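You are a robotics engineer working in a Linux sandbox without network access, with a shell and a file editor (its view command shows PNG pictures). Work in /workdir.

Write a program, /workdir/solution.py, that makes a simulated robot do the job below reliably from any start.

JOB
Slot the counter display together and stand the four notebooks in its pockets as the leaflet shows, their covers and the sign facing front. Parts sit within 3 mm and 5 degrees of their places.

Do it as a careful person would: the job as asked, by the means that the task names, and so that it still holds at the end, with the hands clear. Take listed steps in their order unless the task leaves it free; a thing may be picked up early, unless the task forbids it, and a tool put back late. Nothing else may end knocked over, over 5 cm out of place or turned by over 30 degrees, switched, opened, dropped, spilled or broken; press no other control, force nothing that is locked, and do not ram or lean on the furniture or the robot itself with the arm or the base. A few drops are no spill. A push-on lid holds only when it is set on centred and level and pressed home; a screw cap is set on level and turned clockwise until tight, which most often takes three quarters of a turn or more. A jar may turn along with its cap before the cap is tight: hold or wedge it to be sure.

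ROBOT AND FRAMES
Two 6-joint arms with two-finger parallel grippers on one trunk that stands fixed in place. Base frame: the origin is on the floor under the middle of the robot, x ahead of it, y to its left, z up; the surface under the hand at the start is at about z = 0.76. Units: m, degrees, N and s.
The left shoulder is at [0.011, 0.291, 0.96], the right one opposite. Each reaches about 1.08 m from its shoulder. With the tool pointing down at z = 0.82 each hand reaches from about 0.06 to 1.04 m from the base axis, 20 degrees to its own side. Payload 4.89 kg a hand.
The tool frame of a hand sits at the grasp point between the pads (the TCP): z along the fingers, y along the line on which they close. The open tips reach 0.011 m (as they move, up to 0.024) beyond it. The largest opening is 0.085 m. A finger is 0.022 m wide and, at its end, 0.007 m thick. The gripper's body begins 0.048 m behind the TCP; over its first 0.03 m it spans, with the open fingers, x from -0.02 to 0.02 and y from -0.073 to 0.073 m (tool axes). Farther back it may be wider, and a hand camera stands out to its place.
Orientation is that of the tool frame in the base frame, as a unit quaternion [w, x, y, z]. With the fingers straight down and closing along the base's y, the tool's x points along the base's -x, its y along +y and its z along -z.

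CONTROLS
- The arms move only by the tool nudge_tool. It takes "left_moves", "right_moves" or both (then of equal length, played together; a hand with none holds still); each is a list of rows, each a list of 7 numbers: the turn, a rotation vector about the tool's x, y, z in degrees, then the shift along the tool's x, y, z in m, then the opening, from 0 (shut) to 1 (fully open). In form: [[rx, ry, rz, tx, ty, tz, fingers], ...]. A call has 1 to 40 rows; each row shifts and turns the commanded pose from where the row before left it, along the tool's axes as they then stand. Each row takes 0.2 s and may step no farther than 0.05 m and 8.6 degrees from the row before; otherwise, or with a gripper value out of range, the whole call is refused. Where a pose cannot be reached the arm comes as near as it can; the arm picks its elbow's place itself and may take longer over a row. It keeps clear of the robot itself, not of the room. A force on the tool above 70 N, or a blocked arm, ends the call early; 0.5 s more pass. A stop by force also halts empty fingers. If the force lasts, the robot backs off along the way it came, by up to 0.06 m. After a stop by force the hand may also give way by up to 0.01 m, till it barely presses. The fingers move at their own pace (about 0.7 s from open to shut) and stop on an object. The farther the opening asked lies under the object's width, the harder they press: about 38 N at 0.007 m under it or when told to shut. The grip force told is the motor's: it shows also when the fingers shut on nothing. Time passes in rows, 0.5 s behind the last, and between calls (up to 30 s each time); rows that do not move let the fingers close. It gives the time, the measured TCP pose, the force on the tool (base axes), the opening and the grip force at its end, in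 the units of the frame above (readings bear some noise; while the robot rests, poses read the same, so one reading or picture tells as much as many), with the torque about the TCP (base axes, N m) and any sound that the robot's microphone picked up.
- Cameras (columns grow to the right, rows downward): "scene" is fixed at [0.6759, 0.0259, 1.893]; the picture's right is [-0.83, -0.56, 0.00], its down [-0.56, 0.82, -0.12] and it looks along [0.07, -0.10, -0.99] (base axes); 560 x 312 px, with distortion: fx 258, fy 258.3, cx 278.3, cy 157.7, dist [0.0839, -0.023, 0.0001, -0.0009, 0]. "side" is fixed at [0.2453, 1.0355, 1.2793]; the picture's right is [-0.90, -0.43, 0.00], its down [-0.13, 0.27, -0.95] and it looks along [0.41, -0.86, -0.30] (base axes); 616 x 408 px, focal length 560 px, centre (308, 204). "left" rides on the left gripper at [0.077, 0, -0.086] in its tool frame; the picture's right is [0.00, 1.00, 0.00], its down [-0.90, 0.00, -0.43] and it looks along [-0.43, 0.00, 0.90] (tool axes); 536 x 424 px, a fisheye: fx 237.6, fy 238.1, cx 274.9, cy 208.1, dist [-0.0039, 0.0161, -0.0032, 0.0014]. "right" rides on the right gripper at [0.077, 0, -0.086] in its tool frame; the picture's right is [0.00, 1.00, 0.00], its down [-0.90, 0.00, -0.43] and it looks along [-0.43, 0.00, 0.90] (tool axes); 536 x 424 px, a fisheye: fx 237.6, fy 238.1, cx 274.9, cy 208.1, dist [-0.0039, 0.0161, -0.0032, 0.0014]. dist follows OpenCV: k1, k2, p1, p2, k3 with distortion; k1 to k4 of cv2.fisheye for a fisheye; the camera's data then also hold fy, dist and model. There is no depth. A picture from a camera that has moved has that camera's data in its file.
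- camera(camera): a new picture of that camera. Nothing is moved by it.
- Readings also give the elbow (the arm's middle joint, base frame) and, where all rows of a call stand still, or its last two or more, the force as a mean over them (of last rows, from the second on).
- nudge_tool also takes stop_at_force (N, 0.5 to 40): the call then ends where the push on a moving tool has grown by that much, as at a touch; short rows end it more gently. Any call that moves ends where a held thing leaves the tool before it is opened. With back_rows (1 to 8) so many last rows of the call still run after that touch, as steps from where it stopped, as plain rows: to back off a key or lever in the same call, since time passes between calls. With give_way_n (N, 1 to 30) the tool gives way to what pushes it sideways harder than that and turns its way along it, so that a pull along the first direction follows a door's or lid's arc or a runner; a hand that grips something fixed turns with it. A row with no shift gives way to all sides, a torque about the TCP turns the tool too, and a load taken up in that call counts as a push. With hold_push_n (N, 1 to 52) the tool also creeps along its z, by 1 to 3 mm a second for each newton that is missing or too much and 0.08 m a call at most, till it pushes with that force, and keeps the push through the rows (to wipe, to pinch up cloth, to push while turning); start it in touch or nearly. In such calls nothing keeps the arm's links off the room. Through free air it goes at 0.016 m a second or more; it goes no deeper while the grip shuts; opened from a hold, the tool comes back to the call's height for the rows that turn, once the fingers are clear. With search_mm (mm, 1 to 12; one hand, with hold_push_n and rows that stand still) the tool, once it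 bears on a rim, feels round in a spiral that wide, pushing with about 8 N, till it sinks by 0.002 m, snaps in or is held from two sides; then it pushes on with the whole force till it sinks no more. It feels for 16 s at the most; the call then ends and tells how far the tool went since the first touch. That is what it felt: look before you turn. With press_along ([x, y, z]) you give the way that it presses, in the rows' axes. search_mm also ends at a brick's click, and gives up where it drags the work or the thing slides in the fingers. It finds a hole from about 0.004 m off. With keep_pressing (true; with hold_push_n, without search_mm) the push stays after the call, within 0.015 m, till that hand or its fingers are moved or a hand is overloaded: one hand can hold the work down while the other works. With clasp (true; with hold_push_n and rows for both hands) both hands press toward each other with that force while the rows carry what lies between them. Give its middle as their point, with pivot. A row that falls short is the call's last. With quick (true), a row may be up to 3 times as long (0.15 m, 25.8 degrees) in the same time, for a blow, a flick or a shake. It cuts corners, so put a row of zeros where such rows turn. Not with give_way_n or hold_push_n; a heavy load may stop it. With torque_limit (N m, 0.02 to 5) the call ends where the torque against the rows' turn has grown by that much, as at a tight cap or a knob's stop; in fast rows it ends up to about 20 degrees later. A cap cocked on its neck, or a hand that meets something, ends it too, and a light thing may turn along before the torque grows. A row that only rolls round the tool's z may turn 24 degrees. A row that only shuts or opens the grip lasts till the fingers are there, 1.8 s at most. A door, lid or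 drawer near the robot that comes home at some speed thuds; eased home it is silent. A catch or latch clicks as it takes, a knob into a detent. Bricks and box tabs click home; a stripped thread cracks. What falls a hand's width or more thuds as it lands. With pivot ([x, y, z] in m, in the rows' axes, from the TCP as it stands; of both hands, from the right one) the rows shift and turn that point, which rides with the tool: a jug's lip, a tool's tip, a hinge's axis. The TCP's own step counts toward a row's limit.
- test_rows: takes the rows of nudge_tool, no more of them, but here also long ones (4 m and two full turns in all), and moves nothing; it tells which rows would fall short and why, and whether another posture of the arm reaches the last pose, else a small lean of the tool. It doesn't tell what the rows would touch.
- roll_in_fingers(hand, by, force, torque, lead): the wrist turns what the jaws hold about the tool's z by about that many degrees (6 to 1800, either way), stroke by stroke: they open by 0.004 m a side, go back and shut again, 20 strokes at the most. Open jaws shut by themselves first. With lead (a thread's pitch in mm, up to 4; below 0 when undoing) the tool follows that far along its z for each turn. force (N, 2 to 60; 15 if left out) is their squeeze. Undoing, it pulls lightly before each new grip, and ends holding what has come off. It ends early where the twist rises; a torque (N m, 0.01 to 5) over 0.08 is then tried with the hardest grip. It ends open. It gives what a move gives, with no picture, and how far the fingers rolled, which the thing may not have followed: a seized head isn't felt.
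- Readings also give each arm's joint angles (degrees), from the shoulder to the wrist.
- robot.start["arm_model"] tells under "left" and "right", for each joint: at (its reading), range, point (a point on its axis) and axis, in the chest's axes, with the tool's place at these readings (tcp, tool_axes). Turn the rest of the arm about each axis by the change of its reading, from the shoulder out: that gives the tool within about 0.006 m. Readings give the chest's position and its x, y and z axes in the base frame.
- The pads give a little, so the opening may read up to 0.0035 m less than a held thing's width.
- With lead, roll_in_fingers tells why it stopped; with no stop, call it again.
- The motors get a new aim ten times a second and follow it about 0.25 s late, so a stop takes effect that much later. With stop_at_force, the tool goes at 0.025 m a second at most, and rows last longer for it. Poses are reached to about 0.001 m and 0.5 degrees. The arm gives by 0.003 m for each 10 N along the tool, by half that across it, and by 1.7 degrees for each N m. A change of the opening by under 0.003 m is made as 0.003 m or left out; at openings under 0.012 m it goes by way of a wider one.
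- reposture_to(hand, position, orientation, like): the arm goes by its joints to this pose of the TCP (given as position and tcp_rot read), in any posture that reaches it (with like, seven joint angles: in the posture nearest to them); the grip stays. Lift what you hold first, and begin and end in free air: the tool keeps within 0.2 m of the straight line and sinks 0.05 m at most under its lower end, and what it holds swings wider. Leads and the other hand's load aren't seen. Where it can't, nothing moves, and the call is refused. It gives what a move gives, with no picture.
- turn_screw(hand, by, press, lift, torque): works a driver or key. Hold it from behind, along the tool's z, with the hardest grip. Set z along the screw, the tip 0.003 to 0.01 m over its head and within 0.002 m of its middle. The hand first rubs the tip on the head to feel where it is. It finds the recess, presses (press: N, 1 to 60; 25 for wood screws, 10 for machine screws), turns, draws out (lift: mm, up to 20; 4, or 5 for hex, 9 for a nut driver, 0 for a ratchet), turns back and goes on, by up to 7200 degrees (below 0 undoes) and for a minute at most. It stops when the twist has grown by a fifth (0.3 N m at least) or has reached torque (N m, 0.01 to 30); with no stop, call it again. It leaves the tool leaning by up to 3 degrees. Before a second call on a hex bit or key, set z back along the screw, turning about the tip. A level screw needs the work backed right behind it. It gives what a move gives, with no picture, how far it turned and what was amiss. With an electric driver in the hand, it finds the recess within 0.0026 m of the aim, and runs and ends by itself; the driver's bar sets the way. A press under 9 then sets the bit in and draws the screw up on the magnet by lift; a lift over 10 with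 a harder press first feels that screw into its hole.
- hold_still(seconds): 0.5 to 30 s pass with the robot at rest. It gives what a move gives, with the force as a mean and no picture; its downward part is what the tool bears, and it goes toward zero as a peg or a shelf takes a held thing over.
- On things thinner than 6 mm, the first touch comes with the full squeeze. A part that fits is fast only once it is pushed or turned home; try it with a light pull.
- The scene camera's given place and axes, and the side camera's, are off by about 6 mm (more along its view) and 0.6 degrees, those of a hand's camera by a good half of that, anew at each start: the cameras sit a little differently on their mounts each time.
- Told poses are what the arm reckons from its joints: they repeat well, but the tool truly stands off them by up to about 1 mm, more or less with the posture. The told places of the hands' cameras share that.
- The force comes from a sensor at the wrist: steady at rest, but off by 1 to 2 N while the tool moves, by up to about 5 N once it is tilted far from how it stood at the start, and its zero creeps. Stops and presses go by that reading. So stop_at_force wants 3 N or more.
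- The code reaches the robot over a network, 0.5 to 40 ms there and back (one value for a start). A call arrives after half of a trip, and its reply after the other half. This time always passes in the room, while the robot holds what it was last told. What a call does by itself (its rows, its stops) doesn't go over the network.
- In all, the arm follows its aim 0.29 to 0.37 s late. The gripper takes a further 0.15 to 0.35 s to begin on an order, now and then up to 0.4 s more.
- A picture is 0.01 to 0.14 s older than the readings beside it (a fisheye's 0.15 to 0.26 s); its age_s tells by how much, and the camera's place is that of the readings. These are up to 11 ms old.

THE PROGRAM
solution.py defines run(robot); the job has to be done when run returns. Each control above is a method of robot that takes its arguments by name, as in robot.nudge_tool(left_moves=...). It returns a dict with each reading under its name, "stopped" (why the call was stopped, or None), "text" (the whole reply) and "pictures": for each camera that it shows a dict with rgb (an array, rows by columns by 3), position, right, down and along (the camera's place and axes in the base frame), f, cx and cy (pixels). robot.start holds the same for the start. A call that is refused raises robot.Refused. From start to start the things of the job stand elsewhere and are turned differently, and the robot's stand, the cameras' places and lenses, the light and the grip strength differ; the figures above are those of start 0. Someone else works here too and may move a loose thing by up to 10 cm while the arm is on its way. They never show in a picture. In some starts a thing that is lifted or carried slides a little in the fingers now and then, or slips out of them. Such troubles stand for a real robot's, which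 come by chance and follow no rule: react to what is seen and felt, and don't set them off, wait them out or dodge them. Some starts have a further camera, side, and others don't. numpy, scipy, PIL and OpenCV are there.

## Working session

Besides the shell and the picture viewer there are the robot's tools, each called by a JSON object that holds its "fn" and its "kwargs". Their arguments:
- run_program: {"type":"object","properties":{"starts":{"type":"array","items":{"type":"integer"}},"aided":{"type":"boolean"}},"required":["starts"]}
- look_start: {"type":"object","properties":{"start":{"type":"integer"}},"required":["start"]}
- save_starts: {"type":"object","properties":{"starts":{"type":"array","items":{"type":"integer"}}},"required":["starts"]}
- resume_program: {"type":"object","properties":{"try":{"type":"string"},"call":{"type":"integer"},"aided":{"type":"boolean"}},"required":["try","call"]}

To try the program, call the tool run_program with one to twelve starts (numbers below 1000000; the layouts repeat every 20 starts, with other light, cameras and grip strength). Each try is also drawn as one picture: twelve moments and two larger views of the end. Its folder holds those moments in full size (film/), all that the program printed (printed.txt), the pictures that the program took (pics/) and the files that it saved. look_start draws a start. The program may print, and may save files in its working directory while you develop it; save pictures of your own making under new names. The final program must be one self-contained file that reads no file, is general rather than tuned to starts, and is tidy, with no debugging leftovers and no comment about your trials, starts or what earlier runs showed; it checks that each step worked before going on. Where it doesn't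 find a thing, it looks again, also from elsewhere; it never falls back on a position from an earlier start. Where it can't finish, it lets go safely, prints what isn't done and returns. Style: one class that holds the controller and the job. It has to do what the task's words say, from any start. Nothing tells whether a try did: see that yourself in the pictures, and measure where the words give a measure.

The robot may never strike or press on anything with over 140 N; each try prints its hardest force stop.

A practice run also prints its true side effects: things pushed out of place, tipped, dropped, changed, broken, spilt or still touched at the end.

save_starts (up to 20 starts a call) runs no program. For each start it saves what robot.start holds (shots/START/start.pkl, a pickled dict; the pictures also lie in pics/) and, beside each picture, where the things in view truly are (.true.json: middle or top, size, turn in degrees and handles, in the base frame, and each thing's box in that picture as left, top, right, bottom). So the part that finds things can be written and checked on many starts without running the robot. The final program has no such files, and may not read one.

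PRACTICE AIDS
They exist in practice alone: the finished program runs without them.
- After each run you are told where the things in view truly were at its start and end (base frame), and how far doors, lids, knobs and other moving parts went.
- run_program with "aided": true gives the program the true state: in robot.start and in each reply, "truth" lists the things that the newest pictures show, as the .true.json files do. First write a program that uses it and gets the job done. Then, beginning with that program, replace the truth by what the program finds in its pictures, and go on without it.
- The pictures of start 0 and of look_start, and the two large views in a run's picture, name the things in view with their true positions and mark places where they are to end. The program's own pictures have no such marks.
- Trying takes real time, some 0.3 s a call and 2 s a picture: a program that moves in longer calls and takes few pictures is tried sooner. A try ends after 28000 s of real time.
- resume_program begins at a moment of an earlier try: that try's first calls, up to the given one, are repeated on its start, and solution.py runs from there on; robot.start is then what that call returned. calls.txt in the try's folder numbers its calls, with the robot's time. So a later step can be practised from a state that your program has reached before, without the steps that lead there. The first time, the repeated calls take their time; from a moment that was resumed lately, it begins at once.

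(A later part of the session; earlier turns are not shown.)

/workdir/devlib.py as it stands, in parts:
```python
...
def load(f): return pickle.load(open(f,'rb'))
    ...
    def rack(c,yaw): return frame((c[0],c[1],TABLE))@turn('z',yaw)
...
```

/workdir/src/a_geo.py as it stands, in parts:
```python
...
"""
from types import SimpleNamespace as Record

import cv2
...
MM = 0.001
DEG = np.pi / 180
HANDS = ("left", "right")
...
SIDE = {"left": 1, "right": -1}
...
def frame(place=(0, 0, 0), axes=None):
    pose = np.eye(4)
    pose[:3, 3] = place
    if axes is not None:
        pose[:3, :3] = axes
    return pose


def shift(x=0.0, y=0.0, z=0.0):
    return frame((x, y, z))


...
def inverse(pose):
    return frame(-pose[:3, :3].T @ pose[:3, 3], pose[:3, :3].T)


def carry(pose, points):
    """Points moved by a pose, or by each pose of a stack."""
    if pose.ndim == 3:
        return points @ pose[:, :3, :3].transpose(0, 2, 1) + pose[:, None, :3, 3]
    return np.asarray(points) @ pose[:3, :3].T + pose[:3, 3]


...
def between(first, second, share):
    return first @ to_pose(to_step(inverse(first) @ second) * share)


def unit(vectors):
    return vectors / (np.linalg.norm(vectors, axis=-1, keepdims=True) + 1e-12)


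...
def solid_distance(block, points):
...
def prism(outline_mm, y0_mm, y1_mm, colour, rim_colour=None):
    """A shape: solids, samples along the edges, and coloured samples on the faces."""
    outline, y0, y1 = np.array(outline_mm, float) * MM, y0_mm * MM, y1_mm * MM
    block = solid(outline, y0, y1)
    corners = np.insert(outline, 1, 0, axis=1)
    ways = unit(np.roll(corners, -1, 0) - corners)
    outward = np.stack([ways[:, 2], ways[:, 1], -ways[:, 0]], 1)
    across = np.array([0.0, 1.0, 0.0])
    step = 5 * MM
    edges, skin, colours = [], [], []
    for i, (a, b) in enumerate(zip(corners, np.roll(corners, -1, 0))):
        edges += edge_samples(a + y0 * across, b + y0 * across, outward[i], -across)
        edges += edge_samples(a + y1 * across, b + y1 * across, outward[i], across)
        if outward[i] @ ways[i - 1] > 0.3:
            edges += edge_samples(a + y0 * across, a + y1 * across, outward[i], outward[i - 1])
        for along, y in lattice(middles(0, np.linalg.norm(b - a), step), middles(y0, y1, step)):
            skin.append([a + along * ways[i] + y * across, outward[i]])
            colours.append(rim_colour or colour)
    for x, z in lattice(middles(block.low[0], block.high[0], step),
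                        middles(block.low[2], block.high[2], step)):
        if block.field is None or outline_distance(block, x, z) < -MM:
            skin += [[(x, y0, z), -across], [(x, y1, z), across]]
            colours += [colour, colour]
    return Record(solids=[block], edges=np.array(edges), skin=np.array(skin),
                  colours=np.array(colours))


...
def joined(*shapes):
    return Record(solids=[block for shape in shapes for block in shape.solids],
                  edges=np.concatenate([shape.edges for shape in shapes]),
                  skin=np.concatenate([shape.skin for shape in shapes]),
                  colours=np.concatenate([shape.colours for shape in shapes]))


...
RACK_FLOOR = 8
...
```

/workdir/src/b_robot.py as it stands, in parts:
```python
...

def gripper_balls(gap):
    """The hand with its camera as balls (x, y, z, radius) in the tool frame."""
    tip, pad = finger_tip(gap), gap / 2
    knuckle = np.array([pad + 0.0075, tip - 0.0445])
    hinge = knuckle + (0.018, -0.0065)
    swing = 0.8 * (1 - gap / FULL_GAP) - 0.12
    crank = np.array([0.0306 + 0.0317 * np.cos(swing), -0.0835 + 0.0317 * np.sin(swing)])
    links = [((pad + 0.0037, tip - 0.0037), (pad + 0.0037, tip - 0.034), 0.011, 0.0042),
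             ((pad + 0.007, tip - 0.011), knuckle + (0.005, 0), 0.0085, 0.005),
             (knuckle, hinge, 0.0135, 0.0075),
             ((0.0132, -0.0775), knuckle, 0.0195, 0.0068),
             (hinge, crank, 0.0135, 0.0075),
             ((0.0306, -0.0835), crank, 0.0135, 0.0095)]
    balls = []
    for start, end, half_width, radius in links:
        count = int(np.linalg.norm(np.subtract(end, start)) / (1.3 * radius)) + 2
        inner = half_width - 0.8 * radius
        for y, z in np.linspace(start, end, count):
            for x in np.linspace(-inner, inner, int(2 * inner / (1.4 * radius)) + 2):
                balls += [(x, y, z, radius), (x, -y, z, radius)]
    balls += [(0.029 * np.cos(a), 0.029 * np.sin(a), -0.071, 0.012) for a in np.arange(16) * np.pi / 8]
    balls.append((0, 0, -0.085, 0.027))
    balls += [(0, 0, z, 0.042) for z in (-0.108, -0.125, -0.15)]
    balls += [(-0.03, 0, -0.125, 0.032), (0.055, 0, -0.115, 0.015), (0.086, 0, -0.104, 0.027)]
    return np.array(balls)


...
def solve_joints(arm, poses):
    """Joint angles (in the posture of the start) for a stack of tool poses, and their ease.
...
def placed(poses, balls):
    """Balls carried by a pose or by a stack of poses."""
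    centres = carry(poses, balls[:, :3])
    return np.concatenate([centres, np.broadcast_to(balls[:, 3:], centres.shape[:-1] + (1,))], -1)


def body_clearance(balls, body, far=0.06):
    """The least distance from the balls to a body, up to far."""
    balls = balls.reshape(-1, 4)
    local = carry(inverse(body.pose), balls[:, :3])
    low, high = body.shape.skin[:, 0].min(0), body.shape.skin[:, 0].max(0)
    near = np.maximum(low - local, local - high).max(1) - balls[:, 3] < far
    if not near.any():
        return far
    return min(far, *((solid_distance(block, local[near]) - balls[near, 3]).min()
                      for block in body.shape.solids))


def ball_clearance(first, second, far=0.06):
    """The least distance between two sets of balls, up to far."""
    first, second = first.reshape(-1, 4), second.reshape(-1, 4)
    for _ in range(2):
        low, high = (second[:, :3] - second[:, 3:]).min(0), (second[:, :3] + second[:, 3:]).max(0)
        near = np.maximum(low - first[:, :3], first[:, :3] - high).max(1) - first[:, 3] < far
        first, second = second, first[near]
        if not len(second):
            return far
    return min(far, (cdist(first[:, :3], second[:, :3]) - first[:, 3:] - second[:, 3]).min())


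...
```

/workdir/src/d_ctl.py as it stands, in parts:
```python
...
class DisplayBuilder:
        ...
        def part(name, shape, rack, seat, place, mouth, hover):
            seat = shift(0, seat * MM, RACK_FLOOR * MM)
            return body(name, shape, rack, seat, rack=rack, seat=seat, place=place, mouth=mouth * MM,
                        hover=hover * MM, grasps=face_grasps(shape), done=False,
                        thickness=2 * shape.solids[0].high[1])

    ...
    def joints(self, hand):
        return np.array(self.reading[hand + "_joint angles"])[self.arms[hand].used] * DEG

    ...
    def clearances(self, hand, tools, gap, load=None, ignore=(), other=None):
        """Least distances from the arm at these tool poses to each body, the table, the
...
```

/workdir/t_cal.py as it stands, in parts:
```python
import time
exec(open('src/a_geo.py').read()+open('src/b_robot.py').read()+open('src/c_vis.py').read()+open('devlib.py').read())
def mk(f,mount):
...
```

```bash
cd /workdir; cat src/d_ctl.py; cat devlib.py t_plan.py
```

```text
# ---------------------------------------------------------------- the controller and the job

CAMERA_PLACE = np.array([0.077, 0.0, -0.086])
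CAMERA_AIM = unit(np.array([-0.3, 0.0, 0.95]))


class DisplayBuilder:
    """Drives both arms and builds the display. A step that fails raises RuntimeError."""

    def __init__(self, robot):
        self.robot = robot
        self.reading = robot.start
        chest = frame(robot.start["chest position"], np.array(robot.start["chest axes"]).T)
        self.arms = {hand: arm_geometry(robot.start["arm_model"][hand], chest) for hand in HANDS}
        self.aim = {hand: self.tool(hand) for hand in HANDS}
        self.opening = {hand: FULL_GAP for hand in HANDS}
        self.held = {hand: None for hand in HANDS}
        self.mounts = {hand: Record(pose=np.eye(4), on=None) for hand in HANDS}
        self.lens = robot.start["pictures"]["left"]
        self.bodies = []
        self.build_kit()

    def build_kit(self):
        """The base, the racks, and the parts with their seats in the racks and in the display."""
        def body(name, shape, on=None, pose=np.eye(4), **more):
            return Record(name=name, shape=shape, on=on, pose=pose, support=0.0, **more)

        def part(name, shape, rack, seat, place, mouth, hover):
            seat = shift(0, seat * MM, RACK_FLOOR * MM)
            return body(name, shape, rack, seat, rack=rack, seat=seat, place=place, mouth=mouth * MM,
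                        hover=hover * MM, grasps=face_grasps(shape), done=False,
                        thickness=2 * shape.solids[0].high[1])

        seats = (-75, -25, 25, 75)
        self.base = body("base", base_shape())
        self.racks = [body("panel rack", rack_shape(85, 99, 30, seats, 2.5), heading=-90),
                      body("notebook rack", rack_shape(50, 99, 43, seats, 4), heading=-90),
                      body("cheek rack", rack_shape(33, 64, 26, (-40, 0, 40), 2.5), heading=0)]
        panel_rack, notebook_rack, cheek_rack = self.racks
        cheek, across = cheek_shape(), turn("z", -90)
        cheeks = [part(name + " cheek", cheek, cheek_rack, seat,
                       shift(0, y * MM, (BASE_TOP - TAB) * MM), TAB, TAB + 18)
                  for name, seat, y in zip(("left", "middle", "right"), (40, 0, -40), CHEEK_PLACES)]
        panels = [part(name, panel_shape(name), panel_rack, seat,
                       shift(CHEEK_SLOTS[name][0] * MM, 0, BASE_TOP * MM) @ across, mouth, hover)
                  for name, seat, mouth, hover in zip(PANEL_HEIGHTS, seats, (47, 59, 71, 80),
                                                      (68, 80, 92, 98))]
        notebooks = {colour: part(colour + " notebook", notebook_shape(colour), notebook_rack, seat,
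                                  frame(np.array(POCKETS[colour]) * MM) @ across, mouth, mouth + 16)
                     for colour, seat, mouth in zip(("green", "purple", "red", "orange"), seats,
                                                    (80, 75, 80, 75))}
        self.parts = (cheeks + panels[:3] + [notebooks[colour] for colour in POCKETS] + panels[3:])

    # ------------------------------------------------------------ readings

    def tool(self, hand):
        axes = Rotation.from_quat(np.roll(self.reading[hand + "_tcp_rot"], -1)).as_matrix()
        return frame(self.reading[hand + "_position"], axes)

    def joints(self, hand):
        return np.array(self.reading[hand + "_joint angles"])[self.arms[hand].used] * DEG

    def gap(self, hand):
        return float(np.clip(self.reading[hand + "_finger_gap"], 0, FULL_GAP))

    def force(self, hand):
        return np.array(self.reading[hand + "_ft_force"])

    def robot_balls(self, hand, tool=None, gap=None):
        """Balls of an arm and its hand, as they stand or with the tool at another pose."""
        arm = self.arms[hand]
        joints = self.joints(hand)[None] if tool is None else solve_joints(arm, tool[None])[0]
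        tool = self.tool(hand) if tool is None else tool
        return np.concatenate([placed(tool, gripper_balls(self.gap(hand) if gap is None else gap)),
                               forward(arm, joints)[1][0]])

    def look(self, hand):
        picture = self.robot.camera(camera=hand)["pictures"][hand]
        own = gripper_balls(self.gap(hand))
        own = placed(self.tool(hand), own[own[:, 0] < 0.05])
        balls = np.concatenate([own + (0, 0, 0, MM), self.robot_balls(OTHER[hand]) + (0, 0, 0, 2 * MM)])
        return make_view(picture, hand, self.mounts[hand], balls)

    # ------------------------------------------------------------ motion

    def send(self, hand, poses, **options):
        """Move through poses, one row each; give the reason if the robot stopped early."""
        opening = min(1.0, self.opening[hand] / FULL_GAP)
        for first in range(0, len(poses), 40):
            rows, at = [], self.aim[hand]
            for pose in poses[first:first + 40]:
                step = to_step(inverse(at) @ pose)
                rows.append([float(value) for value in (*step[3:] / DEG, *step[:3], opening)])
                at = pose
            self.reading = self.robot.nudge_tool(**{hand + "_moves": rows}, **options)
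            stopped, tool = self.reading["stopped"], self.tool(hand)
            distance, angle = apart(at, tool)
            if stopped and "row's line" in stopped:
                way = unit(at[:3, 3] - self.aim[hand][:3, 3])
                at = frame(at[:3, 3] + way * (way @ (tool - at)[:3, 3]), at[:3, :3])
            elif stopped or (first + 40 >= len(poses) and (distance > 3 * MM or angle > 1)):
                at = tool
            self.aim[hand] = at
            if self.held[hand]:
                self.held[hand].part.pose = tool @ self.held[hand].pose
            if stopped:
                return stopped
        return None

    def line(self, hand, goal, step=0.02, rest=2, **options):
        """Move straight to a pose."""
        start = self.aim[hand]
        distance, angle = apart(start, goal)
        count = int(np.ceil(max(distance / step, angle / 5, 1e-6)))
        poses = [between(start, goal, (i + 1) / count) for i in range(count)]
        return self.send(hand, poses + [goal] * rest, **options)

    def set_fingers(self, hand, opening):
        if abs(opening - self.opening[hand]) > MM:
            self.opening[hand] = opening
            self.send(hand, [self.aim[hand]] * 3)

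    def clearances(self, hand, tools, gap, load=None, ignore=(), other=None):
        """Least distances from the arm at these tool poses to each body, the table, the
        leaflet behind the base, and the other arm."""
        arm = self.arms[hand]
        carried = gripper_balls(gap) if load is None else np.concatenate([gripper_balls(gap), load])
        balls = np.concatenate([placed(tools, carried),
                                forward(arm, solve_joints(arm, tools)[0])[1]], 1).reshape(-1, 4)
        skipped = {id(body) for body in ignore}
        x, y, z = carry(inverse(self.base.pose), balls[:, :3]).T
        leaflet = np.max([(0.135 + 0.45 * z - x) * 0.9, np.abs(y) - 0.27, z - 0.3], 0)
        other = self.robot_balls(OTHER[hand]) if other is None else other
        return np.array([body_clearance(balls, body) for body in self.bodies if id(body) not in skipped]
                        + [(balls[:, 2] - balls[:, 3]).min() - TABLE,
                           (leaflet - balls[:, 3]).min(), ball_clearance(balls, other) / 2])

    def route(self, hand, goal, gap):
        """A dense, collision-free list of tool poses from where the hand is to the goal."""
        arm, start, hold = self.arms[hand], self.aim[hand], self.held[hand]
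        load, ignore = None, ()
        if hold:
            skin = hold.part.shape.skin[:, 0]
            skin = skin[np.abs(hold.part.shape.skin[:, 1, 1]) < 0.5]
            load, ignore = placed(hold.pose, np.insert(skin, 3, 2 * MM, 1)), [hold.part]

        def room(poses):
            return self.clearances(hand, np.array(poses), gap, load, ignore)

        def usable(poses, needed):
            joints, ease = solve_joints(arm, np.array(poses))
            return (ease.min() > 4 and np.abs(np.diff(joints, axis=0)).max(initial=0) < 0.5
                    and np.all(room(poses) >= needed))

        def needs(pose):
            ends = room([pose])
            return np.minimum(0.02, ends - 0.2 * np.abs(ends) - 0.5 * MM)

        def swing(first, last):
            ends = solve_joints(arm, np.array([first, last]))[0]
            count = 3 + int(np.abs(ends[1] - ends[0]).max() / (2 * DEG))
            poses = forward(arm, np.linspace(*ends, count))[0]
            return [first, *poses[1:-1], last]

        def leads(end, needed):
            offsets = lattice((0, -0.1, -0.2), np.array((0, 0.08, 0.16)) * SIDE[hand],
                              (0, 0.03, 0.06, 0.1, 0.15, 0.2))
            found = []
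            for offset in sorted(offsets, key=lambda way: np.linalg.norm(way * (1.5, 1.5, 1))):
                length = np.linalg.norm(offset)
                poses = [frame(offset * share) @ end for share in np.linspace(0, 1, 1 + int(length / 0.012))]
                if len(found) < 14 and (length == 0 or usable(poses, needed)):
                    found.append((length, poses, needs(poses[-1])))
            return found

        at_start, at_goal = needs(start), needs(goal)
        direct = swing(start, goal)
        if min(at_start.min(), at_goal.min()) > 0.015 and usable(direct, np.minimum(at_start, at_goal)):
            return direct
        pairs = [(out, back) for out in leads(start, at_start) for back in leads(goal, at_goal)]
        pairs.sort(key=lambda pair: pair[0][0] + pair[1][0]
                   - 10 * np.minimum(pair[0][2], pair[1][2]).clip(0).min())
        hub = shift(0.5, 0.25 * SIDE[hand], 1.2)
        for by_hub in (False, True):
            for (_, out, needed), (_, back, also_needed) in pairs[::5 if by_hub else 1]:
                middle = swing(out[-1], back[-1])
                if by_hub:
                    via = hub @ frame(axes=middle[len(middle) // 2][:3, :3])
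                    middle = swing(out[-1], via) + swing(via, back[-1])
                if usable(middle, np.minimum(needed, also_needed)):
                    return out + middle + back[::-1]
        raise RuntimeError(f"the {hand} hand finds no free way")

    def travel(self, hand, goal, opening=None):
        """Move round obstacles to a pose, setting the fingers on the way."""
        opening = self.opening[hand] if opening is None else opening
        for _ in range(3):
            distance, angle = apart(self.aim[hand], goal)
            if distance < 0.5 * MM and angle < 0.2:
                self.set_fingers(hand, opening)
                return
            if distance < 0.02 and angle < 4:
                path = [self.aim[hand], goal]
            else:
                path = self.route(hand, goal, max(self.gap(hand), opening))
            pace = 0.025 if self.held[hand] else 0.036
            lengths = [max(d / pace, a / 5.5) for d, a in map(apart, path[:-1], path[1:])]
            marks = np.r_[0, np.cumsum(lengths)]
            count = int(marks[-1]) + 4
            speeds = np.minimum(1, np.minimum(np.arange(count) + 1, count - np.arange(count)) / 4)
            stations = np.interp(np.cumsum(speeds) / speeds.sum() * marks[-1], marks, range(len(path)))
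            poses = [between(path[int(s)], path[int(s) + 1], s % 1) for s in stations[:-1]]
            self.opening[hand] = opening
            stopped = self.send(hand, poses + [goal] * 4)
            self.check_hold(hand)
            if stopped:
                raise RuntimeError(f"the {hand} hand was stopped on its way: {stopped}")
        if apart(self.aim[hand], goal)[0] > 5 * MM:
            raise RuntimeError(f"the {hand} hand does not reach its goal")

    def park(self, hand):
        self.travel(hand, shift(0.45, 0.42 * SIDE[hand], 1.12) @ DOWN)

    def check_hold(self, hand):
        hold = self.held[hand]
        if hold and abs(self.gap(hand) - hold.part.thickness) > 2.5 * MM:
            self.held[hand] = None
            raise RuntimeError(f"the {hold.part.name} left the fingers")

    # ------------------------------------------------------------ looking

    def viewpoints(self, hand, target, cost, others=None, margin=0.025):
        """Free tool poses whose camera looks at the target, the cheapest first.

        cost is given the tool poses, the directions from the target to the camera, and the
        camera's distances."""
        yaw, lean, side, distance = lattice(around(120, 15), np.arange(-60, 31, 10), around(45, 15),
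                                            (0.19, 0.23, 0.28, 0.34)).T
        axes = Rotation.from_euler("ZYX", np.c_[yaw, lean, side], degrees=True).as_matrix()
        tools = np.tile(np.eye(4), (len(axes), 1, 1))
        tools[:, :3, :3] = axes @ DOWN[:3, :3]
        outward = -tools[:, :3, :3] @ CAMERA_AIM
        tools[:, :3, 3] = target + outward * distance[:, None] - tools[:, :3, :3] @ CAMERA_PLACE
        joints, ease = solve_joints(self.arms[hand], tools)
        costs = (cost(tools, outward, distance) + np.maximum(0, 30 - ease) / 60
                 + np.maximum(0, 65 * DEG - joints[:, 3]))
        for index in np.argsort(costs):
            if ease[index] > 15:
                room = self.clearances(hand, tools[index][None], FULL_GAP, other=others)
                if room.min() > margin:
                    yield tools[index]

    def look_from(self, hand, poses):
        """Take a picture from the first of the poses that the hand can get to."""
        for tries, pose in enumerate(poses):
            try:
                self.travel(hand, pose, FULL_GAP)
                return self.look(hand)
            except RuntimeError:
                if tries > 3:
                    break
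        raise RuntimeError(f"the {hand} hand finds no place to look from")

    def find(self, views, body, heading, near=None):
        """Search the table for the base or a rack with its parts; give how well it matches."""
        members = family(body, self.bodies)
        others = [other for other in self.bodies if all(other is not member for member in members)]
        spots = lattice(np.arange(0.45, 1.11, 0.015), np.arange(-0.7, 0.71, 0.015))
        if near is not None:
            spots = spots[np.linalg.norm(spots - near[:2], axis=1) < 0.2]
        for other in others:
            probes = np.insert(spots, 2, TABLE + 4 * MM, 1)
            local = carry(inverse(other.pose), probes)
            spots = spots[np.min([solid_distance(block, local) for block in other.shape.solids], 0) > 0.015]
        points = np.concatenate([carry(inverse(body.pose) @ m.pose, m.shape.skin[:, 0]) for m in members])
        colours = np.concatenate([m.shape.colours for m in members])
        pick = np.nonzero(~np.isin(colours, ("white", "any")) & (points[:, 2] > 10 * MM))[0]
        pick = np.random.default_rng(0).permutation(pick)[:120]
        poses = np.tile(turn("z", heading), (len(spots), 1, 1))
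        poses[:, :3, 3] = np.insert(spots, 2, TABLE, 1)
        rough = sum(look_up(view, view.tints, [view.names.index(c) for c in colours[pick]],
                            points[pick], poses).mean(1) for view in views)
        trials = []
        for _ in range(3):
            centre = spots[rough.argmax()]
            rough = np.where(np.linalg.norm(spots - centre, axis=1) < 0.08, -1, rough)
            for yaw in around(60, 12):
                relocate(body, shift(*centre, TABLE) @ turn("z", heading + yaw), self.bodies)
                steps = lattice(around(0.048, 0.008), around(0.048, 0.008), [0], [0], [0], [0])
                trials.append((search(views, body, self.bodies, steps, coarse=True), body.pose))
        results = []
        for _, pose in sorted(trials, key=lambda trial: -trial[0])[:5]:
            relocate(body, pose, self.bodies)
            self.shuffle(views, body, 0.012, 9, coarse=True)
            results.append((self.shuffle(views, body, 0.004, 3), body.pose))
        score, pose = max(results, key=lambda result: result[0])
        relocate(body, pose, self.bodies)
        return score

    def shuffle(self, views, body, reach, angle, coarse=False):
        """Search about the present place of a thing that stands on the table."""
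        steps = lattice(around(reach, reach / 3), around(reach, reach / 3), [0], [0], [0],
                        around(angle, angle / 3) * DEG)
        return search(views, body, self.bodies, steps, coarse=coarse)

    def measure_rack(self, views, rack):
        members = family(rack, self.bodies)
        level = frame(np.r_[rack.pose[:2, 3], self.base.pose[2, 3]]) @ turn(
            "z", np.arctan2(rack.pose[1, 0], rack.pose[0, 0]) / DEG)
        free = [(rack, spread((5, 5, 0.7), (0.15, 0.15, 3)), level)]
        free += [(part, spread((1.5, 0.3, 0.2), (1.2, 0.1, 0.2)), part.seat) for part in members[1:]]
        refine(views, members, self.bodies, free, (4, 3, 2, 1.5))

    def survey(self):
        """Find the base and the racks from above, from further places if need be."""
        for hand in HANDS:
            start = self.aim[hand]
            self.line(hand, frame(np.r_[start[:2, 3], max(1.15, start[2, 3])], start[:3, :3]), 0.03, 0)
        missing = [self.base] + self.racks
        for x, y, lean in ((0.58, 0.24, -10), (0.65, 0.4, 0), (0.5, 0.15, -20)):
            for hand in HANDS:
                self.line(hand, shift(x, y * SIDE[hand], 1.15) @ turn("y", lean) @ DOWN, 0.03, 4)
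            views = [self.look(hand) for hand in HANDS]
            for body in list(missing):
                members = [body] + [part for part in self.parts if part.rack is body]
                self.bodies += members
                if self.find(views, body, getattr(body, "heading", 0)) > 0.45:
                    missing = [other for other in missing if other is not body]
                else:
                    del self.bodies[-len(members):]
            if not missing:
                return views
        raise RuntimeError("not found: " + ", ".join(body.name for body in missing))

    def calibrate(self, hand):
        """Work out how the camera sits on the hand from several views of the base."""
        base, mount, views = self.base, self.mounts[hand], []
        side = SIDE[hand]
        for yaw, lean, tilt in ((0, 0, 0), (0, -35, 0), (-70 * side, -10, 0), (-20 * side, 0, -30 * side),
                                (0, 10, 20 * side), (60 * side, 0, 0)):
            wish = (turn("z", yaw) @ turn("y", lean) @ turn("x", tilt) @ DOWN)[:3, :3]

            def cost(tools, outward, distance, wish=wish):
                cosine = (np.sum(tools[:, :3, :3] * wish, (1, 2)) - 1) / 2
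                return np.arccos(np.clip(cosine, -1, 1)) + 4 * np.abs(distance - 0.22)

            target = carry(base.pose, (0, 0, BASE_TOP * MM))
            views.append(self.look_from(hand, self.viewpoints(hand, target, cost)))
        self.shuffle(views, base, 0.009, 2, coarse=True)
        level = frame(np.r_[base.pose[:2, 3], TABLE], base.pose[:3, :3])
        free = [(mount, spread(4, 0.4), np.eye(4)), (base, spread((10, 10, 2), (0.1, 0.1, 2)), level)]
        refine(views, [base], self.bodies, free, (8, 6, 4, 3))
        free += [(view, spread(0.3, 0.05), np.eye(4)) for view in views]
        refine(views, [base], self.bodies, free, (2, 1.5, 1.5))
        if base.support < 0.5:
            raise RuntimeError(f"the {hand} camera does not see the base clearly")

    # ------------------------------------------------------------ choosing a grasp

    def stand_off(self, part, grasp):
        """The tool pose, in the part's frame, from which the open fingers slide onto it."""
        skin = carry(inverse(grasp), part.shape.skin[:, 0])
        depth = 0.024 - skin[np.abs(skin[:, 0]) < 0.016, 2].min()
        return grasp @ shift(z=-depth - 0.012)

    def lift_height(self, part):
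        if part.on is self.base:
            return part.hover
        return part.rack.shape.solids[-1].high[2] - RACK_FLOOR * MM + 0.015

    def grasp_room(self, hand, part, pose, grasp, rise):
        """The least clearance of the hand as it takes or leaves a part at a pose, and lifts it."""
        tool = pose @ grasp
        sliding = [between(tool, pose @ self.stand_off(part, grasp), s) for s in (0, 0.25, 0.5, 1)]
        rising = [shift(z=rise * s) @ tool for s in (0.3, 0.6, 1)]
        room = self.clearances(hand, np.array(sliding + rising), part.thickness + 0.013, ignore=[part])
        return min(room[:-2].min(), room[-2] + 0.03)

    def plan_grasp(self, part):
        """The hand and the grasp that serve both at the part's present pose and at its place."""
        grasps, shares = part.grasps
        goal, rise = self.base.pose @ part.place, self.lift_height(part)
        from_above = grasps[:, 2, 2] < 0.01
        grasps, shares = grasps[from_above], shares[from_above]
        width = part.shape.solids[0].high[0]
        plain = (3 * np.maximum(0, 0.65 - shares) + 0.5 * np.arccos(-grasps[:, 2, 2].clip(-1, 1))
                 + 0.5 * np.abs(grasps[:, 0, 3]) / width)
        options = []
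        for hand in HANDS:
            stations = (part.pose, shift(z=rise + 0.02) @ part.pose, goal, shift(z=part.hover) @ goal)
            solved = [solve_joints(self.arms[hand], station @ grasps) for station in stations]
            ease = np.min([ease for _, ease in solved], 0)
            roll = np.max([np.abs(joints[:, 5]) for joints, _ in solved], 0)
            cost = plain + np.maximum(0, 35 - ease) / 25 + 0.3 * np.maximum(0, roll - 120 * DEG)
            cost += 0.2 * (SIDE[hand] * (part.pose[1, 3] - goal[1, 3]) < 0)
            options += [(cost[i], hand, i) for i in np.nonzero(ease > 10)[0]]
        best = None
        for cost, hand, index in sorted(options)[:1500]:
            if best and cost > best[0]:
                break
            room = self.grasp_room(hand, part, goal, grasps[index], part.hover)
            if room > 3 * MM:
                room = min(room, self.grasp_room(hand, part, part.pose, grasps[index], rise))
            cost += 60 * max(0, 8 * MM - room)
            if room > 3 * MM and (best is None or cost < best[0]):
                best = (cost, hand, grasps[index])
        if best is None:
            raise RuntimeError(f"no grasp brings the {part.name} to its place")
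        return best[1:]
import glob,json,pickle
def load(f): return pickle.load(open(f,'rb'))
def truth(i):
    T={}
    for f in glob.glob(f'/workdir/shots/{i}/pics/*.true.json'):
        for t in json.load(open(f))['things']: T[(t['name'],tuple(t['centre']))]=t
    return list(T.values())
BASES={0:(0.85,-0.08),2:(0.80,-0.08),9:(0.75,-0.03),10:(0.8,0.02),12:(0.75,0.07)}
def true_racks(i):
    T=truth(i); g=lambda w:[t for t in T if w in t['name']]
    b=g('base'); b=b[0]['centre'][:2] if b else BASES[i]
    out={'base':frame((*b,TABLE))}
    def rack(c,yaw): return frame((c[0],c[1],TABLE))@turn('z',yaw)
    ch=sorted(g('plywood cheek'),key=lambda t:t['centre'][1]); d=np.subtract(ch[2]['centre'],ch[0]['centre'])
    out['cheek rack']=rack(ch[1]['centre'],np.degrees(np.arctan2(d[1],d[0]))-90)
    a,c=np.array(g('low')[0]['centre']),np.array(g('tall')[0]['centre']); d=c-a
    out['panel rack']=rack(a+0.75*d,np.degrees(np.arctan2(d[1],d[0]))-90)
    a,c=np.array(g('green')[0]['centre']),np.array(g('orange')[0]['centre']); d=c-a
    out['notebook rack']=rack(a+0.5*d,np.degrees(np.arctan2(d[1],d[0]))-90)
    return out
def mosaic(ims,cols):
    h=max(i.shape[0] for i in ims); w=max(i.shape[1] for i in ims)
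    ims=[cv2.copyMakeBorder(i,0,h-i.shape[0],0,w-i.shape[1],0) for i in ims]
    while len(ims)%cols: ims.append(ims[0]*0)
    return np.vstack([np.hstack(ims[i:i+cols]) for i in range(0,len(ims),cols)])
np.set_printoptions(precision=2,suppress=True,linewidth=170)
import time,sys
exec(''.join(open('src/'+f).read() for f in ('a_geo.py','b_robot.py','c_vis.py','d_ctl.py'))+open('devlib.py').read())
def setup(i):
    d=load(f'shots/{i}/start.pkl'); J=DisplayBuilder(Record(start=d)); R=true_racks(i)
    J.bodies=[J.base]+J.racks+J.parts
    for b in [J.base]+J.racks: relocate(b,R[b.name],J.bodies)
    return J
if __name__=='__main__':
  for i in range(20):
    t=time.time(); J=setup(i); out=''
    for p in J.parts:
        goal=J.base.pose@p.place
        try:
            h,g=J.plan_grasp(p)
            e=min(solve_joints(J.arms[h],np.array([p.pose@g,shift(z=J.lift_height(p)+0.02)@p.pose@g,goal@g,shift(z=p.hover)@goal@g]))[1])
            out+=' %s%d,%d/%d%s e%d|'%(h[0].upper(),g[0,3]/MM,(g[2,3]-p.shape.solids[0].high[2])/MM,round(np.degrees(np.arctan2(g[0,2],-g[2,2]))),'f' if g[1,1]<0 else '',e)
        except RuntimeError as ex: out+=' NONE(%s)|'%p.name
        p.pose=goal; p.on=J.base
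    print(i,J.base.pose[:2,3],out,'%.0fs'%(time.time()-t))
```

```bash
cd /workdir; python3 - <<'E'
import re
s=open('src/a_geo.py').read()
s=s.replace("from types import SimpleNamespace as Record\n","from functools import lru_cache\nfrom types import SimpleNamespace as Record\n")
s=s.replace("""    return Record(solids=[block], edges=np.array(edges), skin=np.array(skin),
                  colours=np.array(colours))""","""    return Record(solids=[block], low=block.low, high=block.high, edges=np.array(edges),
                  skin=np.array(skin), colours=np.array(colours))""")
s=s.replace("""    return Record(solids=[block for shape in shapes for block in shape.solids],
""","""    return Record(solids=[block for shape in shapes for block in shape.solids],
                  low=np.min([shape.low for shape in shapes], 0),
                  high=np.max([shape.high for shape in shapes], 0),
""")
open('src/a_geo.py','w').write(s)
s=open('src/b_robot.py').read()
s=s.replace('''def gripper_balls(gap):
    """The hand with its camera as balls (x, y, z, radius) in the tool frame."""
''','''@lru_cache(maxsize=None)
def gripper_balls(gap):
    """The hand with its camera as balls (x, y, z, radius) in the tool frame."""
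''')
a=s.index('def body_clearance'); b=s.index('def ball_clearance')
s=s[:a]+'''def body_clearance(balls, body, far=0.06):
    """The least distance to a body, up to far, from a set of balls or from each of a stack."""
    local = carry(inverse(body.pose), balls[..., :3])
    beyond = np.maximum(body.shape.low - local, local - body.shape.high)
    near = np.maximum(np.maximum(beyond[..., 0], beyond[..., 1]), beyond[..., 2]) - balls[..., 3] < far
    room = np.full(near.shape, far)
    if near.any():
        distances = [solid_distance(block, local[near]) for block in body.shape.solids]
        room[near] = np.minimum(far, np.min(distances, 0) - balls[near][:, 3])
    return room.min(-1)


'''+s[b:]
open('src/b_robot.py','w').write(s)
s=open('src/d_ctl.py').read()
a=s.index('    # ------------------------------------------------------------ choosing a grasp')
s=s[:a]+'''    # ------------------------------------------------------------ choosing a grasp

    def stand_off(self, part, grasp):
        """The tool pose, in the part's frame, from which the open fingers slide onto it."""
        skin = carry(inverse(grasp), part.shape.skin[:, 0])
        depth = 0.024 - skin[np.abs(skin[:, 0]) < 0.016, 2].min()
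        return grasp @ shift(z=-depth - 0.012)

    def lift_height(self, part):
        if part.on is self.base:
            return part.hover
        return part.rack.shape.high[2] - RACK_FLOOR * MM + 0.015

    def sweep(self, part, pose, grasp, rise):
        """Tool poses on the way onto a part at a pose, and up with it."""
        tool, stand_off = pose @ grasp, pose @ self.stand_off(part, grasp)
        return np.array([between(tool, stand_off, share) for share in (0, 0.25, 0.5, 1)]
                        + [shift(z=rise * share) @ tool for share in (0.3, 0.6, 1)])

    def plan_grasp(self, part):
        """The hand and the grasp that serve both at the part's present pose and at its place."""
        grasps, shares = part.grasps
        goal, rise, gap = self.base.pose @ part.place, self.lift_height(part), part.thickness + FINGER_ROOM
        plain = (3 * np.maximum(0, 0.65 - shares) + 0.5 * np.arccos(-grasps[:, 2, 2].clip(-1, 1))
                 + 0.5 * np.abs(grasps[:, 0, 3]) / part.shape.high[0])
        costs = []
        for hand in HANDS:
            stations = (part.pose, shift(z=rise + 0.02) @ part.pose, goal, shift(z=part.hover) @ goal)
            solved = [solve_joints(self.arms[hand], station @ grasps) for station in stations]
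            ease = np.min([ease for _, ease in solved], 0)
            roll = np.max([np.abs(joints[:, 5]) for joints, _ in solved], 0)
            cost = plain + np.maximum(0, 35 - ease) / 25 + 0.3 * np.maximum(0, roll - 120 * DEG)
            cost += 0.2 * (SIDE[hand] * (part.pose[1, 3] - goal[1, 3]) < 0)
            costs.append(np.where((ease > 10) & (grasps[:, 2, 2] < 0.01), cost, np.inf))
        costs = np.concatenate(costs)
        order = np.argsort(costs)[:np.isfinite(costs).sum()]
        others = [body for body in self.bodies if body is not part]
        best = Record(cost=np.inf)
        for first in range(0, len(order), 100):
            batch = order[first:first + 100]
            if costs[batch[0]] > best.cost:
                break
            room = np.full(len(batch), 8 * MM)
            for pose in (part.pose, goal):
                balls = placed(pose @ grasps[batch % len(grasps)], gripper_balls(gap))
                for body in others:
                    if np.linalg.norm(body.pose[:2, 3] - pose[:2, 3]) < 0.35:
                        room = np.minimum(room, body_clearance(balls, body, 8 * MM))
            for index, least in zip(batch, room):
                if least > 3 * MM and costs[index] + 60 * (8 * MM - least) < best.cost:
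                    hand, grasp = HANDS[index // len(grasps)], grasps[index % len(grasps)]
                    tools = np.concatenate([self.sweep(part, part.pose, grasp, rise),
                                            self.sweep(part, goal, grasp, part.hover)])
                    found = self.clearances(hand, tools, gap, ignore=[part], other=NOWHERE)
                    least = min(least, found[:-2].min(), found[-2] + 0.03)
                    cost = costs[index] + 60 * (8 * MM - least)
                    if least > 3 * MM and cost < best.cost:
                        best = Record(cost=cost, hand=hand, grasp=grasp)
        if not np.isfinite(best.cost):
            raise RuntimeError(f"no grasp brings the {part.name} to its place")
        return best.hand, best.grasp
'''
s=s.replace("CAMERA_AIM = unit(np.array([-0.3, 0.0, 0.95]))\n","CAMERA_AIM = unit(np.array([-0.3, 0.0, 0.95]))\nFINGER_ROOM = 13 * MM\nNOWHERE = np.array([[0.0, 0.0, -9.0, 0.0]])\n")
open('src/d_ctl.py','w').write(s)
E
python3 - <<'E'
import pickle,glob
d=pickle.load(open('/workdir/shots/3/start.pkl','rb'))
print({k:v for k,v in d['pictures']['left'].items() if k!='rgb'})
f=sorted(glob.glob('/workdir/runs/004_start9/*.pkl'))[3]; d=pickle.load(open(f,'rb')); print({k:v for k,v in d.items() if k!='rgb'})
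E
timeout 500 python3 -u t_plan.py
```

```text
{'position': array([0.438 , 0.2234, 1.1796]), 'right': array([8.e-04, 1.e+00, 4.e-04]), 'down': array([ 9.029e-01, -9.000e-04,  4.300e-01]), 'along': array([ 4.300e-01,  1.000e-04, -9.029e-01]), 'f': 237.6, 'cx': 274.9, 'cy': 208.1, 'fy': 238.1, 'dist': array([-0.0039,  0.0161, -0.0032,  0.0014]), 'model': 'fisheye', 'age_s': 0.193}
{'position': array([0.6477, 0.055 , 0.9598]), 'right': array([ 0.0099,  0.9048, -0.4257]), 'down': array([0.8899, 0.1863, 0.4165]), 'along': array([ 0.4561, -0.3829, -0.8033]), 'f': 237.6, 'cx': 274.9, 'cy': 208.1, 'fy': 238.1, 'dist': array([-0.0039,  0.0161, -0.0032,  0.0014]), 'model': 'fisheye', 'age_s': 0.216, 'tcp': {'left': (array([0.7269, 0.0179, 0.8841]), array([[-9.99532361e-01,  1.24164269e-02,  2.79444548e-02],
       [-7.13449930e-04,  9.04133913e-01, -4.27248591e-01],
       [-3.05704302e-02, -4.27068730e-01, -9.03702246e-01]])), 'right': (array([ 0.5001, -0.3496,  1.149 ]), array([[-0.99999   ,  0.00400198, -0.00199599],
       [ 0.00399798,  0.99999   ,  0.00200399],
       [ 0.00200399,  0.00199599, -0.999996  ]]))}, 'cmd': {'left': (array([0.732246  , 0.01756569, 0.88200494]), array([[-1.        ,  0.        ,  0.        ],
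       [ 0.        ,  0.90630779, -0.42261826],
       [ 0.        , -0.42261826, -0.90630779]])), 'right': (array([ 0.5 , -0.35,  1.15]), array([[-1.,  0.,  0.],
       [ 0.,  1.,  0.],
       [ 0.,  0., -1.]]))}, 'truth': [{'name': 'plywood cheek', 'centre': [0.8, -0.2, 0.816], 'size': [0.004, 0.092, 0.096], 'yaw': -85.0, 'tilt': 0, 'foot_top_z': [0.768, 0.864]}, {'name': 'plywood cheek', 'centre': [0.803, -0.239, 0.816], 'size': [0.004, 0.092, 0.096], 'yaw': -85.0, 'tilt': 0, 'foot_top_z': [0.768, 0.864]}, {'name': 'plywood cheek', 'centre': [0.806, -0.279, 0.816], 'size': [0.004, 0.092, 0.096], 'yaw': -85.0, 'tilt': 0, 'foot_top_z': [0.768, 0.864]}, {'name': 'low cross panel', 'centre': [0.657, 0.229, 0.795], 'size': [0.236, 0.004, 0.055], 'yaw': -56.0, 'tilt': 0, 'foot_top_z': [0.768, 0.823]}, {'name': 'medium cross panel', 'centre': [0.698, 0.257, 0.808], 'size': [0.236, 0.004, 0.08], 'yaw': -56.0, 'tilt': 0, 'foot_top_z': [0.768, 0.848]}, {'name': 'tall cross panel', 'centre': [0.739, 0.285, 0.82], 'size': [0.236, 0.004, 0.105], 'yaw': -56.0, 'tilt': 0, 'foot_top_z': [0.768, 0.873]}, {'name': 'display sign', 'centre': [0.778, 0.312, 0.881], 'size': [0.236, 0.004, 0.225], 'yaw': -56.0, 'tilt': 2, 'foot_top_z': [0.768, 0.993]}, {'name': 'green display notebook', 'centre': [0.749, -0.399, 0.841], 'size': [0.094, 0.007, 0.146], 'yaw': -88.0, 'tilt': 0, 'foot_top_z': [0.768, 0.914]}, {'name': 'purple display notebook', 'centre': [0.799, -0.397, 0.841], 'size': [0.094, 0.007, 0.146], 'yaw': -88.0, 'tilt': 0, 'foot_top_z': [0.768, 0.914]}, {'name': 'red display notebook', 'centre': [0.848, -0.395, 0.841], 'size': [0.094, 0.007, 0.146], 'yaw': -88.0, 'tilt': 0, 'foot_top_z': [0.768, 0.914]}, {'name': 'orange display notebook', 'centre': [0.898, -0.393, 0.841], 'size': [0.094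, 0.007, 0.146], 'yaw': -88.0, 'tilt': 0, 'foot_top_z': [0.768, 0.914]}, {'name': 'display base', 'centre': [0.75, -0.03, 0.785], 'size': [0.25, 0.12, 0.05], 'yaw': -90.0, 'tilt': 0, 'foot_top_z': [0.76, 0.81]}, {'name': 'panel holder', 'centre': [0.719, 0.271, 0.775], 'size': [0.17, 0.198, 0.03], 'yaw': -56.0, 'tilt': 0, 'foot_top_z': [0.76, 0.79]}, {'name': 'cheek holder', 'centre': [0.803, -0.239, 0.773], 'size': [0.128, 0.07, 0.026], 'yaw': -85.0, 'tilt': 0, 'foot_top_z': [0.76, 0.786]}, {'name': 'leaflet', 'centre': [1.069, -0.001, 0.893], 'size': [0.42, 0.193, 0.265], 'yaw': -98.0, 'tilt': 0, 'foot_top_z': [0.76, 1.025]}, {'name': 'notebook holder', 'centre': [0.824, -0.396, 0.781], 'size': [0.1, 0.198, 0.043], 'yaw': -88.0, 'tilt': 0, 'foot_top_z': [0.76, 0.803]}], 'gap': 0.0852, 'hand': 'left'}
0 [ 0.85 -0.08]  R12,-7/15 e38| R12,-7/0 e33| R6,-15/0 e49| L-30,0/15f e37| L10,3/30 e33| L-110,3/45f e33| R0,0/0f e37| R0,-7/-15 e34| R0,0/-15f e36| R0,0/-30 e36| L-100,-60/45f e32| 5s
1 [ 0.75 -0.03]  R12,-7/0 e38| R12,-7/0 e56| R6,-15/0 e65| L20,0/0f e53| L20,3/0f e46| R110,3/-45 e33| R0,-7/0 e60| R0,0/0 e44| R0,0/0 e52| R0,0/0f e35| L-10,-36/15f e34| 5s
2 [ 0.8  -0.08]  R6,-11/0 e35| R12,-7/0 e50| R6,-15/0 e62| L-20,0/0f e38| L-50,3/0 e34| L-110,3/45 e33| R0,-7/0f e53| R0,0/0 e37| R0,0/0 e44| R0,0/-15 e41| L-10,-4/45f e32| 5s
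3 [0.75 0.02]  R12,-7/15 e47| R12,-7/0 e49| R6,-15/0 e65| L-20,0/0f e45| L-20,3/0f e54| R110,3/-45f e33| R0,0/0 e52| R0,-7/0 e34| R0,0/0f e44| R6,0/0 e22| L0,-27/15f e39| 5s
4 [0.8  0.07]  L12,-7/0 e45| R12,-7/15 e44| R6,-15/0 e45| L20,0/0f e51| L20,3/0 e49| R110,3/-45f e33| R0,-7/-15 e44| R0,-4/-30f e39| R0,0/-15 e33| R0,0/-45 e33| L0,-4/30f e36| 5s
5 [ 0.8  -0.03]  R12,-7/15 e44| R12,-7/0 e42| R6,-15/0 e58| L-20,0/0 e47| L-20,3/0 e39| L-110,3/45f e33| R0,-7/0 e47| R0,-11/0 e18| R0,0/0 e37| NONE(orange notebook)| L0,-4/45f e33| 4s
6 [0.75 0.02]  R12,-7/15 e47| R12,-7/0 e49| R6,-15/0 e61| L-20,0/0 e60| L20,3/0 e54| L-110,3/45 e33| R0,-4/0f e53| R0,-7/0 e34| R0,0/0f e44| R0,0/-15f e40| L0,-27/15 e39| 4s
7 [0.7  0.12]  R12,-7/15 e34| R12,-7/0 e43| R6,-15/0 e63| L20,0/0 e37| L-20,3/0f e46| R110,3/-45f e34| R0,-7/0f e49| R0,-4/-15f e43| R0,0/0 e40| R0,0/-15f e33| L0,-40/0f e57| 4s
8 [0.85 0.12]  L0,-19/30 e52| R0,-19/30 e39| R6,-15/15 e42| L-20,0/0 e54| L-20,3/0f e45| NONE(tall panel)| R0,-7/-30f e32| R6,-4/-45 e26| R0,0/-45 e33| R30,0/-45 e20| L0,-4/45f e30| 4s
9 [ 0.75 -0.03]  R12,-7/0 e38| R12,-7/0 e56| R6,-15/0 e65| L-20,0/0 e60| L-20,3/0 e53| L-110,3/45 e33| R0,0/0 e59| R0,-4/0f e44| R0,0/0f e52| R0,0/0 e34| L-10,-36/15 e34| 5s
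10 [0.8  0.02]  R0,-19/15 e36| R6,-11/0 e35| R6,-15/0 e52| L20,0/0f e49| L-20,3/0 e47| L-110,3/45f e32| R0,-4/0f e39| R0,-7/-15f e34| R0,0/-15 e41| R0,0/-30 e39| L-10,-19/30f e34| 5s
11 [ 0.75 -0.03]  R12,-7/0 e38| R12,-7/0 e56| R6,-15/0 e68| L-20,0/0f e42| L-20,3/0 e50| R110,3/-45 e33| R0,-4/0 e59| R0,-7/0f e45| R0,0/0f e51| R0,0/0 e35| L-10,-36/15f e34| 5s
12 [0.75 0.07]  R12,-7/15 e34| R12,-7/0 e39| R12,-7/0 e57| L-20,0/0f e43| L-20,3/0 e53| R110,3/-45f e33| R0,-7/0 e45| R0,-7/-15 e40| R0,0/0f e35| R0,0/-30 e46| L0,-40/0 e36| 4s
13 [0.7  0.12]  R12,-7/15 e34| R12,-7/0 e43| R6,-15/0 e61| L-20,0/0 e38| L-20,3/0f e47| L110,3/-45 e19| R0,-4/0 e48| R0,-4/-15f e43| R0,0/0f e40| R0,0/-15f e33| L0,0/0 e51| 4s
14 [0.75 0.02]  R0,-19/30 e51| R12,-7/0 e49| R6,-15/0 e65| L20,0/0f e61| L20,3/0f e54| R110,3/-45f e33| R0,-7/0 e51| R0,-7/0f e34| R0,0/0 e44| R0,0/-15 e40| L0,-23/15f e38| 4s
15 [0.75 0.02]  R0,-15/45 e46| R12,-7/0 e49| R6,-15/0 e65| L20,0/0 e54| L-20,3/0f e60| R110,3/-45f e33| R0,0/0 e51| R0,-7/0 e34| R0,0/0f e44| R0,0/-15 e40| L0,-32/15 e39| 4s
16 [0.85 0.07]  R0,-19/45 e37| R0,-19/30 e50| R6,-15/15 e50| L20,0/0 e42| L-20,3/0 e39| NONE(tall panel)| R0,-7/-30 e40| R0,-4/-45 e35| R0,0/-45f e33| R-36,0/-45 e11| L0,-4/45f e27| 4s
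17 [0.7  0.12]  R12,-7/15 e34| R12,-7/0 e43| R12,-7/0 e61| L20,0/0f e37| L-20,3/0f e49| R110,3/-45f e34| R0,-7/0f e49| R0,-7/-15f e43| R0,0/0 e40| R0,0/-15f e33| L0,-47/0f e58| 4s
18 [0.8  0.02]  R0,-19/15 e36| R6,-11/0 e35| R6,-15/0 e52| L-20,0/0 e51| L-20,3/0f e47| R110,3/-45 e33| R0,-7/0 e39| R0,-7/-15 e34| R0,0/-15f e41| R0,0/-30f e39| L-10,-19/30f e34| 4s
19 [ 0.8  -0.03]  R12,-7/15 e43| R12,-7/0 e42| R6,-15/0 e58| L20,0/0f e40| L-20,3/0 e38| R110,3/-45 e33| R0,0/0f e46| R0,-7/-15f e43| R0,0/0 e37| R0,0/-30f e41| L0,-4/45f e33| 4s
```

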